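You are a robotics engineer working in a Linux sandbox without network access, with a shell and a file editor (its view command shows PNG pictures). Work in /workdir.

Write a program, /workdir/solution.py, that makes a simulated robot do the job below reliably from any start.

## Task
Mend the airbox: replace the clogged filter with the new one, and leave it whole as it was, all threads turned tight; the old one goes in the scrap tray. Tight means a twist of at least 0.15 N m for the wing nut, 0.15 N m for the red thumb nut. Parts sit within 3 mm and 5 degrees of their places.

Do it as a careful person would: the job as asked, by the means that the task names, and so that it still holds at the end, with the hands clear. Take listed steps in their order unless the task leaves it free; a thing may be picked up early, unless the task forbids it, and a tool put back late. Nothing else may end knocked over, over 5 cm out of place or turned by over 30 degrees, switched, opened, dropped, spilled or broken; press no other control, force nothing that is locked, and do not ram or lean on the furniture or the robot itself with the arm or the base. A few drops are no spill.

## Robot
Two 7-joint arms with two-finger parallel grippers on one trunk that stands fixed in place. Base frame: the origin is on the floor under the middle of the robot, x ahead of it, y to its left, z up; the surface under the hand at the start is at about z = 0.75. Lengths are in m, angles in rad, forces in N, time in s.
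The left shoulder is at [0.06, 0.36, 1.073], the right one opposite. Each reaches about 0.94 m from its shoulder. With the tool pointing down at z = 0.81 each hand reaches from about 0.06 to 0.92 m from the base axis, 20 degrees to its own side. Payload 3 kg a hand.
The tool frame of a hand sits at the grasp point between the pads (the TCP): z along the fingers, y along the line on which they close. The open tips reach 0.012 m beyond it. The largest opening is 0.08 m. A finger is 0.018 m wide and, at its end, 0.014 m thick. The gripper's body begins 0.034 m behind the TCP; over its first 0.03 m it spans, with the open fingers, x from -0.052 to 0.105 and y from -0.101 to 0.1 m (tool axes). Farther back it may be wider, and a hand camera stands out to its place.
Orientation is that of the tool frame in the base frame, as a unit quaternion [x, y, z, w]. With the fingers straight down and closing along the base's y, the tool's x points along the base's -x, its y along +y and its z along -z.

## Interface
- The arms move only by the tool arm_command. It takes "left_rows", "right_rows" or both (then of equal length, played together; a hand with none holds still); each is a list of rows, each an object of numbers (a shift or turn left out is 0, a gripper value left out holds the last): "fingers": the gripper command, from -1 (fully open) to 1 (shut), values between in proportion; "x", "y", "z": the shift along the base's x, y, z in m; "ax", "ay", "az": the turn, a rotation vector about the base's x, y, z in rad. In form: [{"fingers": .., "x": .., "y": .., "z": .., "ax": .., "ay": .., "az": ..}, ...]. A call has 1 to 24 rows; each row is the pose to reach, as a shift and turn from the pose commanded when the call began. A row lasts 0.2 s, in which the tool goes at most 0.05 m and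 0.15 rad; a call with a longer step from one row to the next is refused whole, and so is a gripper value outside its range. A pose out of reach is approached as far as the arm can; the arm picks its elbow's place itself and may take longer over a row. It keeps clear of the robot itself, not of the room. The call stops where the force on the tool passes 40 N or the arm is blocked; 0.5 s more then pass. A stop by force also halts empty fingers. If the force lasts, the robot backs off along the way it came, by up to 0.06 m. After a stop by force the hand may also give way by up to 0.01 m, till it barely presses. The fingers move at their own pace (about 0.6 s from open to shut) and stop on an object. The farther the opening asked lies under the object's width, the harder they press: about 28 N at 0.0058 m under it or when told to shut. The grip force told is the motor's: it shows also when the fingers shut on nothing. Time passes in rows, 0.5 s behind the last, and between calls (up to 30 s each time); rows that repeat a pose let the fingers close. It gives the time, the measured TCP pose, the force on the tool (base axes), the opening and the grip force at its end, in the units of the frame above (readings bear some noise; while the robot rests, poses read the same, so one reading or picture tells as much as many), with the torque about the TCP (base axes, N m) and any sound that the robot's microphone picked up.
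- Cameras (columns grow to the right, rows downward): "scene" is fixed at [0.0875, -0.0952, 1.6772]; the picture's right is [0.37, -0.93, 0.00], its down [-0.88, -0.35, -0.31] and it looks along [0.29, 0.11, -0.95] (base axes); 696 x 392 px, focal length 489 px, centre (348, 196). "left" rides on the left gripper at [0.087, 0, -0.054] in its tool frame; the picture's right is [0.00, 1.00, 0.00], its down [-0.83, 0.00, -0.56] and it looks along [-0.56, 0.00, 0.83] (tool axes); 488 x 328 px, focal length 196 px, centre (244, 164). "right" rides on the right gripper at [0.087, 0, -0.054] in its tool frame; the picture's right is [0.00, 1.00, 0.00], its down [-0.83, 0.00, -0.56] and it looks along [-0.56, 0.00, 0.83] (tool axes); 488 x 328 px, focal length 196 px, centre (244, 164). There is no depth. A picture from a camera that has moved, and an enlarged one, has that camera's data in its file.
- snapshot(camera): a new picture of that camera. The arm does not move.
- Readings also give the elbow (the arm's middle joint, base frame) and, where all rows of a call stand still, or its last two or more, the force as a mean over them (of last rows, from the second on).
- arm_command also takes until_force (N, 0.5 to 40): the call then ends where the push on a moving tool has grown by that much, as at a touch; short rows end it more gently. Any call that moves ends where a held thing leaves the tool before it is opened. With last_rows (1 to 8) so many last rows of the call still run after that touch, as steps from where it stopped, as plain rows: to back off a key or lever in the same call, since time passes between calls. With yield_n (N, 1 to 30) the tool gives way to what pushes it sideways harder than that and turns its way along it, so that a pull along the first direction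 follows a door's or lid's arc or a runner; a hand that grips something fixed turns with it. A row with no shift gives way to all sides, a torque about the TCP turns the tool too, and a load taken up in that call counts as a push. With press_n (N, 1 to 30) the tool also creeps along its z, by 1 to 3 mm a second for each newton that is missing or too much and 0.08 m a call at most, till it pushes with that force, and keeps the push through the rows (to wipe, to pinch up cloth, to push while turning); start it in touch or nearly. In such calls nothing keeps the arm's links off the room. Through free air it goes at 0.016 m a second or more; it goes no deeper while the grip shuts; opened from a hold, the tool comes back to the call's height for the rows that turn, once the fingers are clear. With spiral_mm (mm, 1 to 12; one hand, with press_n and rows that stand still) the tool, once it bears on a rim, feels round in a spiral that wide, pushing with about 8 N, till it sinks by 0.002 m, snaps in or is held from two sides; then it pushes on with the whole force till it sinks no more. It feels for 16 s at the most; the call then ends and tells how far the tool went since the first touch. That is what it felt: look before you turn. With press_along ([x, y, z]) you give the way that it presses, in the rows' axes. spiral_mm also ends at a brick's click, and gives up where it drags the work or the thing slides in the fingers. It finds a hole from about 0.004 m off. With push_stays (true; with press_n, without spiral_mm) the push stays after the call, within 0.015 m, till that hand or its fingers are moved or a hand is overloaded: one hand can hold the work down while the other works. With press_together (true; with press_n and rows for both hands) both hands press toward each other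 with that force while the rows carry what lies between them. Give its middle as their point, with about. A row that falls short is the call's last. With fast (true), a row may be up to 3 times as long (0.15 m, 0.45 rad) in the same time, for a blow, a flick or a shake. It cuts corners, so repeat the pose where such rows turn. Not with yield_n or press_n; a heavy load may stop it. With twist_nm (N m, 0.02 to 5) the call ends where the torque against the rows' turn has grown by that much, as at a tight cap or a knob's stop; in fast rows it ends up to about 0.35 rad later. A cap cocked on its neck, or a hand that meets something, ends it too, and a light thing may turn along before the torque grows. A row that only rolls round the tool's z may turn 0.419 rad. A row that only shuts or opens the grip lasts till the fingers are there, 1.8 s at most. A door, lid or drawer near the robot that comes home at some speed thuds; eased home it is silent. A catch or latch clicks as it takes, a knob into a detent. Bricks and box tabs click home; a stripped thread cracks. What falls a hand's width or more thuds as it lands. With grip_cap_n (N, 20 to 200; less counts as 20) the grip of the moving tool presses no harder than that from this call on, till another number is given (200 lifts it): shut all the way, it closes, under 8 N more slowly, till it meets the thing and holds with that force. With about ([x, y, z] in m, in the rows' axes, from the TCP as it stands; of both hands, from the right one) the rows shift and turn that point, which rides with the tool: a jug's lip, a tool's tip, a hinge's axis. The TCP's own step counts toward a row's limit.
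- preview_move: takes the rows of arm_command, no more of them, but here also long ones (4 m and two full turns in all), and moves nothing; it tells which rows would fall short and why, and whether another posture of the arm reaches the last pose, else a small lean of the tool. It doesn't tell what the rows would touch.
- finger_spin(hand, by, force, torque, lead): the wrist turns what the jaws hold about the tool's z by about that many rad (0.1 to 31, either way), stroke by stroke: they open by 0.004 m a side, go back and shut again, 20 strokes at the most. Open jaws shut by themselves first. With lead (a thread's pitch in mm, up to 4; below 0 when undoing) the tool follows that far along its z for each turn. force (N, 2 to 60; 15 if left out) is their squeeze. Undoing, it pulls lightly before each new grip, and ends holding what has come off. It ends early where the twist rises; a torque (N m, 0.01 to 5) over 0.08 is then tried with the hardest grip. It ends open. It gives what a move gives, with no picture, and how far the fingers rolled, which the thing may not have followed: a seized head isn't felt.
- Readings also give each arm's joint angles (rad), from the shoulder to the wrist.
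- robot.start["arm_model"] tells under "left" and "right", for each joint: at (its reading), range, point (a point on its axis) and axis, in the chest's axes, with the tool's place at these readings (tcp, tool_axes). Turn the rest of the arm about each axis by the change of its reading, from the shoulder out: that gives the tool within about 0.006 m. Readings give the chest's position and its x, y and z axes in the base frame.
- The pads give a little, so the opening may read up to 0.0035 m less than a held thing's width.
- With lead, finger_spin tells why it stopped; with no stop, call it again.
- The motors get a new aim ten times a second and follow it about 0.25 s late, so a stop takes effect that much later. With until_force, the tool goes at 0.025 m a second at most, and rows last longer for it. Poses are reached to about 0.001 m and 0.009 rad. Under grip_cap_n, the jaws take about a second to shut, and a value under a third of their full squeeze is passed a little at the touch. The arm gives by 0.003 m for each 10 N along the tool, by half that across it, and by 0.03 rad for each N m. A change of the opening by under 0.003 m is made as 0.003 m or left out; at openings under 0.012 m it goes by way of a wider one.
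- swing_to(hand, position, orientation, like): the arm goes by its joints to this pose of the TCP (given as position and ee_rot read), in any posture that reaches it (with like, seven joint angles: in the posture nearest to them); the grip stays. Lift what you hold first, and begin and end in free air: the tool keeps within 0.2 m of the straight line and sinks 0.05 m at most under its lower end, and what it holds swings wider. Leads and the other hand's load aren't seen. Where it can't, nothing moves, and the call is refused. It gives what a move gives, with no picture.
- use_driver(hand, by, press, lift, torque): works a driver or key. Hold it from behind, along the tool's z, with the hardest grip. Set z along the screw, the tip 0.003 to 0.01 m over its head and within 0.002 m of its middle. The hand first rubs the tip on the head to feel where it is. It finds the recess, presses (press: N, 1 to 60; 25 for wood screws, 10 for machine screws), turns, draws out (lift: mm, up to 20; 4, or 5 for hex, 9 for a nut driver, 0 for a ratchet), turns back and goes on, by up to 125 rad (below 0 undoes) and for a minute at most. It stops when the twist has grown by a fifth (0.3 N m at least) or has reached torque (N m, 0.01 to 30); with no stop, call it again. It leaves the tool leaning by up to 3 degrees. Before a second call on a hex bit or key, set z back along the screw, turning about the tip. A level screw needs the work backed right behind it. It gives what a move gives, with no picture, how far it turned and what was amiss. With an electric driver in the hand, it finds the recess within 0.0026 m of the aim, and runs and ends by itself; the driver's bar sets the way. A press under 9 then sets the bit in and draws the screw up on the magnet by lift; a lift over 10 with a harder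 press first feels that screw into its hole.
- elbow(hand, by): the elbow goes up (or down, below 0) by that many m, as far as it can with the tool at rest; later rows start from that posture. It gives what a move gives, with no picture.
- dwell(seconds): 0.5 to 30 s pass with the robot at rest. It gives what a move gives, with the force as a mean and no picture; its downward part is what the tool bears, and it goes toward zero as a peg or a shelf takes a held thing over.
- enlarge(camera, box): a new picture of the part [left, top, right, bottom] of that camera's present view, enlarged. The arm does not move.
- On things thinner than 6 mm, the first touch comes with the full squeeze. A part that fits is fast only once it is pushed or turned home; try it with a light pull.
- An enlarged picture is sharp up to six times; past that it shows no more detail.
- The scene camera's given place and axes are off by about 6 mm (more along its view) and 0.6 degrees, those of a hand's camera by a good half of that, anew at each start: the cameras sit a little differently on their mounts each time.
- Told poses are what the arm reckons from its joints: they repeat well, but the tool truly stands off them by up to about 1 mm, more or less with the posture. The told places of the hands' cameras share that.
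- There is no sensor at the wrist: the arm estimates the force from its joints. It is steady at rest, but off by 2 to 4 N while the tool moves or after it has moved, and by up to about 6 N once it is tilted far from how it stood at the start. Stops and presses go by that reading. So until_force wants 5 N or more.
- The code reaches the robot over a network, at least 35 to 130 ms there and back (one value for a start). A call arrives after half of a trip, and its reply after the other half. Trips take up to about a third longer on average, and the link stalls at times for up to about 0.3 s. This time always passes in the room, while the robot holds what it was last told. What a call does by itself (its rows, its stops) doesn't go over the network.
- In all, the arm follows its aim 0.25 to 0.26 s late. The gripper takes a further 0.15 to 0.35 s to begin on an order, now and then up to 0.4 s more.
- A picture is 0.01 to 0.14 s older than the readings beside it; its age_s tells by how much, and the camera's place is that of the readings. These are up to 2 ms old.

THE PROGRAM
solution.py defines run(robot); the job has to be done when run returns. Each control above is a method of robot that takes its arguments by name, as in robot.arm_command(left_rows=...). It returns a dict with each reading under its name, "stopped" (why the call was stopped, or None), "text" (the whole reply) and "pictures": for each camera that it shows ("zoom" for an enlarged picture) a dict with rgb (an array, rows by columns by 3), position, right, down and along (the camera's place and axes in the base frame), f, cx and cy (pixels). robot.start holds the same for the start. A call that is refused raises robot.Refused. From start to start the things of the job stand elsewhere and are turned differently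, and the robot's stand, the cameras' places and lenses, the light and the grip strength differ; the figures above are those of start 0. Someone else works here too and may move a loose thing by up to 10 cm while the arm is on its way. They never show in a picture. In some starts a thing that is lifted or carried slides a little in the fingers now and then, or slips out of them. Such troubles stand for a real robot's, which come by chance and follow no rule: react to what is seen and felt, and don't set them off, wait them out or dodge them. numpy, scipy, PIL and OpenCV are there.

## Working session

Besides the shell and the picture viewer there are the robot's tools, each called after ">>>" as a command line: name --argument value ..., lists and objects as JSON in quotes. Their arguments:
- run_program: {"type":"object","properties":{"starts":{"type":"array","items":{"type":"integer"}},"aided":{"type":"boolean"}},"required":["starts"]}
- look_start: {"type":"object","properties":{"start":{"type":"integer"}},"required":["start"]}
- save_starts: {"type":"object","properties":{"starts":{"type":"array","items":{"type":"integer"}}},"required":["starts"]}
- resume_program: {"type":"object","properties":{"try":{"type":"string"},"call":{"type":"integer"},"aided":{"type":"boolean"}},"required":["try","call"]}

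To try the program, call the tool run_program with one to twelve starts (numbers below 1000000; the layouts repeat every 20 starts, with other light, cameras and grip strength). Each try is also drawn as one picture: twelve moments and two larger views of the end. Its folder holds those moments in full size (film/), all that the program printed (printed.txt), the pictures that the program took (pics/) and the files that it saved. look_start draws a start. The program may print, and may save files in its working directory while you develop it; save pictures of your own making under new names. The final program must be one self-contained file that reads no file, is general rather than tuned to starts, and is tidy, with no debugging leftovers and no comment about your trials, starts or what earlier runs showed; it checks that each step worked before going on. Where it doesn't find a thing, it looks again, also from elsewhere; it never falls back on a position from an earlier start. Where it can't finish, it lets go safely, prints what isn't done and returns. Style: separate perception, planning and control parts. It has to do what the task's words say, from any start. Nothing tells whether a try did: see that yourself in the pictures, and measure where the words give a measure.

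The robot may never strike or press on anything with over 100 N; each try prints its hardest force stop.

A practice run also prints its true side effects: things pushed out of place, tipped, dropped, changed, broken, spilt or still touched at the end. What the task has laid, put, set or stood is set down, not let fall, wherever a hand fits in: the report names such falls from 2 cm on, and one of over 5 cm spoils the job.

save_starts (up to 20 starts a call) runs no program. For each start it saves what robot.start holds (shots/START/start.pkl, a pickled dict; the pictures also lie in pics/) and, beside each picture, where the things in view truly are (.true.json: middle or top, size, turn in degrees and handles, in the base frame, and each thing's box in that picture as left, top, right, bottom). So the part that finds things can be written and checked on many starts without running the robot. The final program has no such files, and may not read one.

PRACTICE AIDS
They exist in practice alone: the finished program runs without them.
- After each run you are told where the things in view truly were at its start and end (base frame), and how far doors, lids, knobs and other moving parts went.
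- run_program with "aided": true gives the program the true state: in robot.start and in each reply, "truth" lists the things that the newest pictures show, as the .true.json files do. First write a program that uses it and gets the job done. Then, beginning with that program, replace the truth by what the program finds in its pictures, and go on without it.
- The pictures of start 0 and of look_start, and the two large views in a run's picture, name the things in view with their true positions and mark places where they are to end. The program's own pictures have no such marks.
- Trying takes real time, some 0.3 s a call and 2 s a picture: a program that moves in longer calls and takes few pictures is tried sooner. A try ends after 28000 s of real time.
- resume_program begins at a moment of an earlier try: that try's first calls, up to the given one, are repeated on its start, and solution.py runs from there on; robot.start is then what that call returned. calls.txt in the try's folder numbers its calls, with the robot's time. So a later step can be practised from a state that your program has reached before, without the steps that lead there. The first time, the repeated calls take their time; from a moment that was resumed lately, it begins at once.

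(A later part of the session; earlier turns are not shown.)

View /tmp/inner.png

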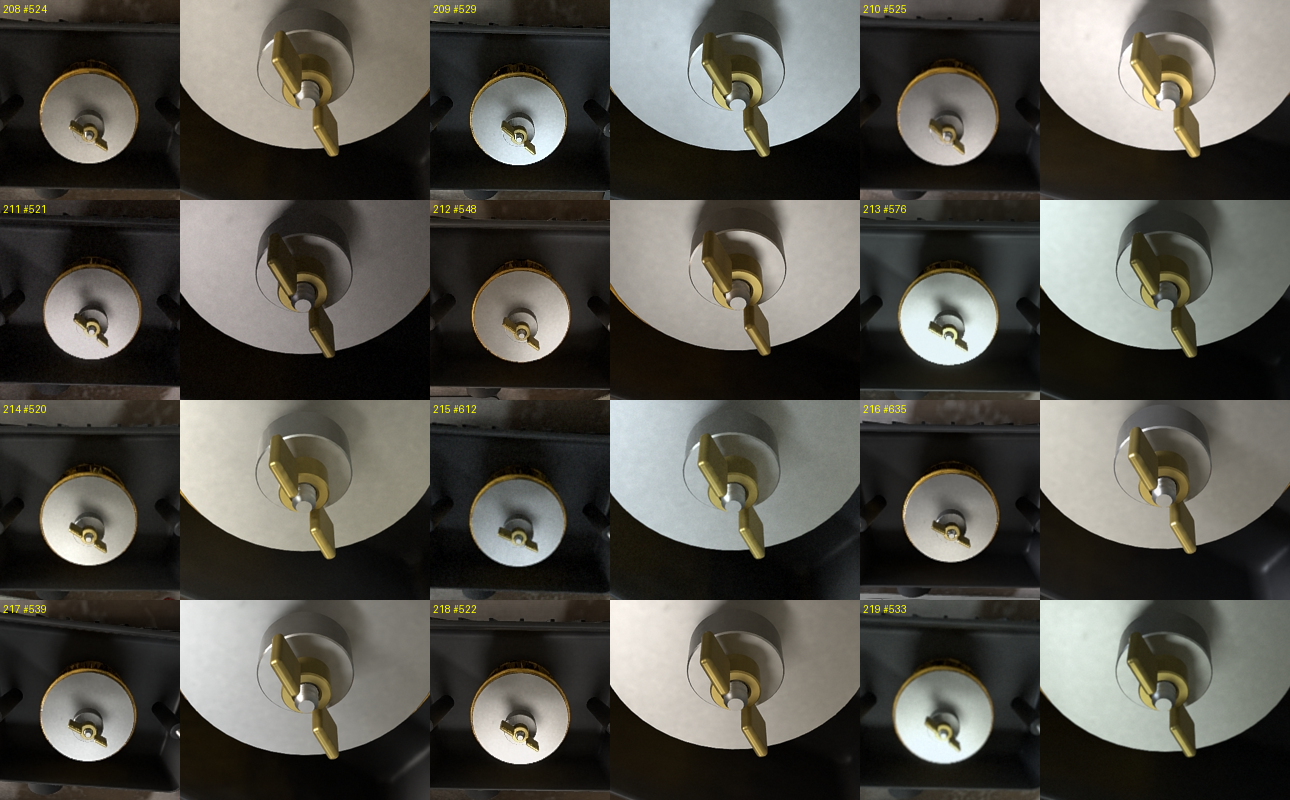

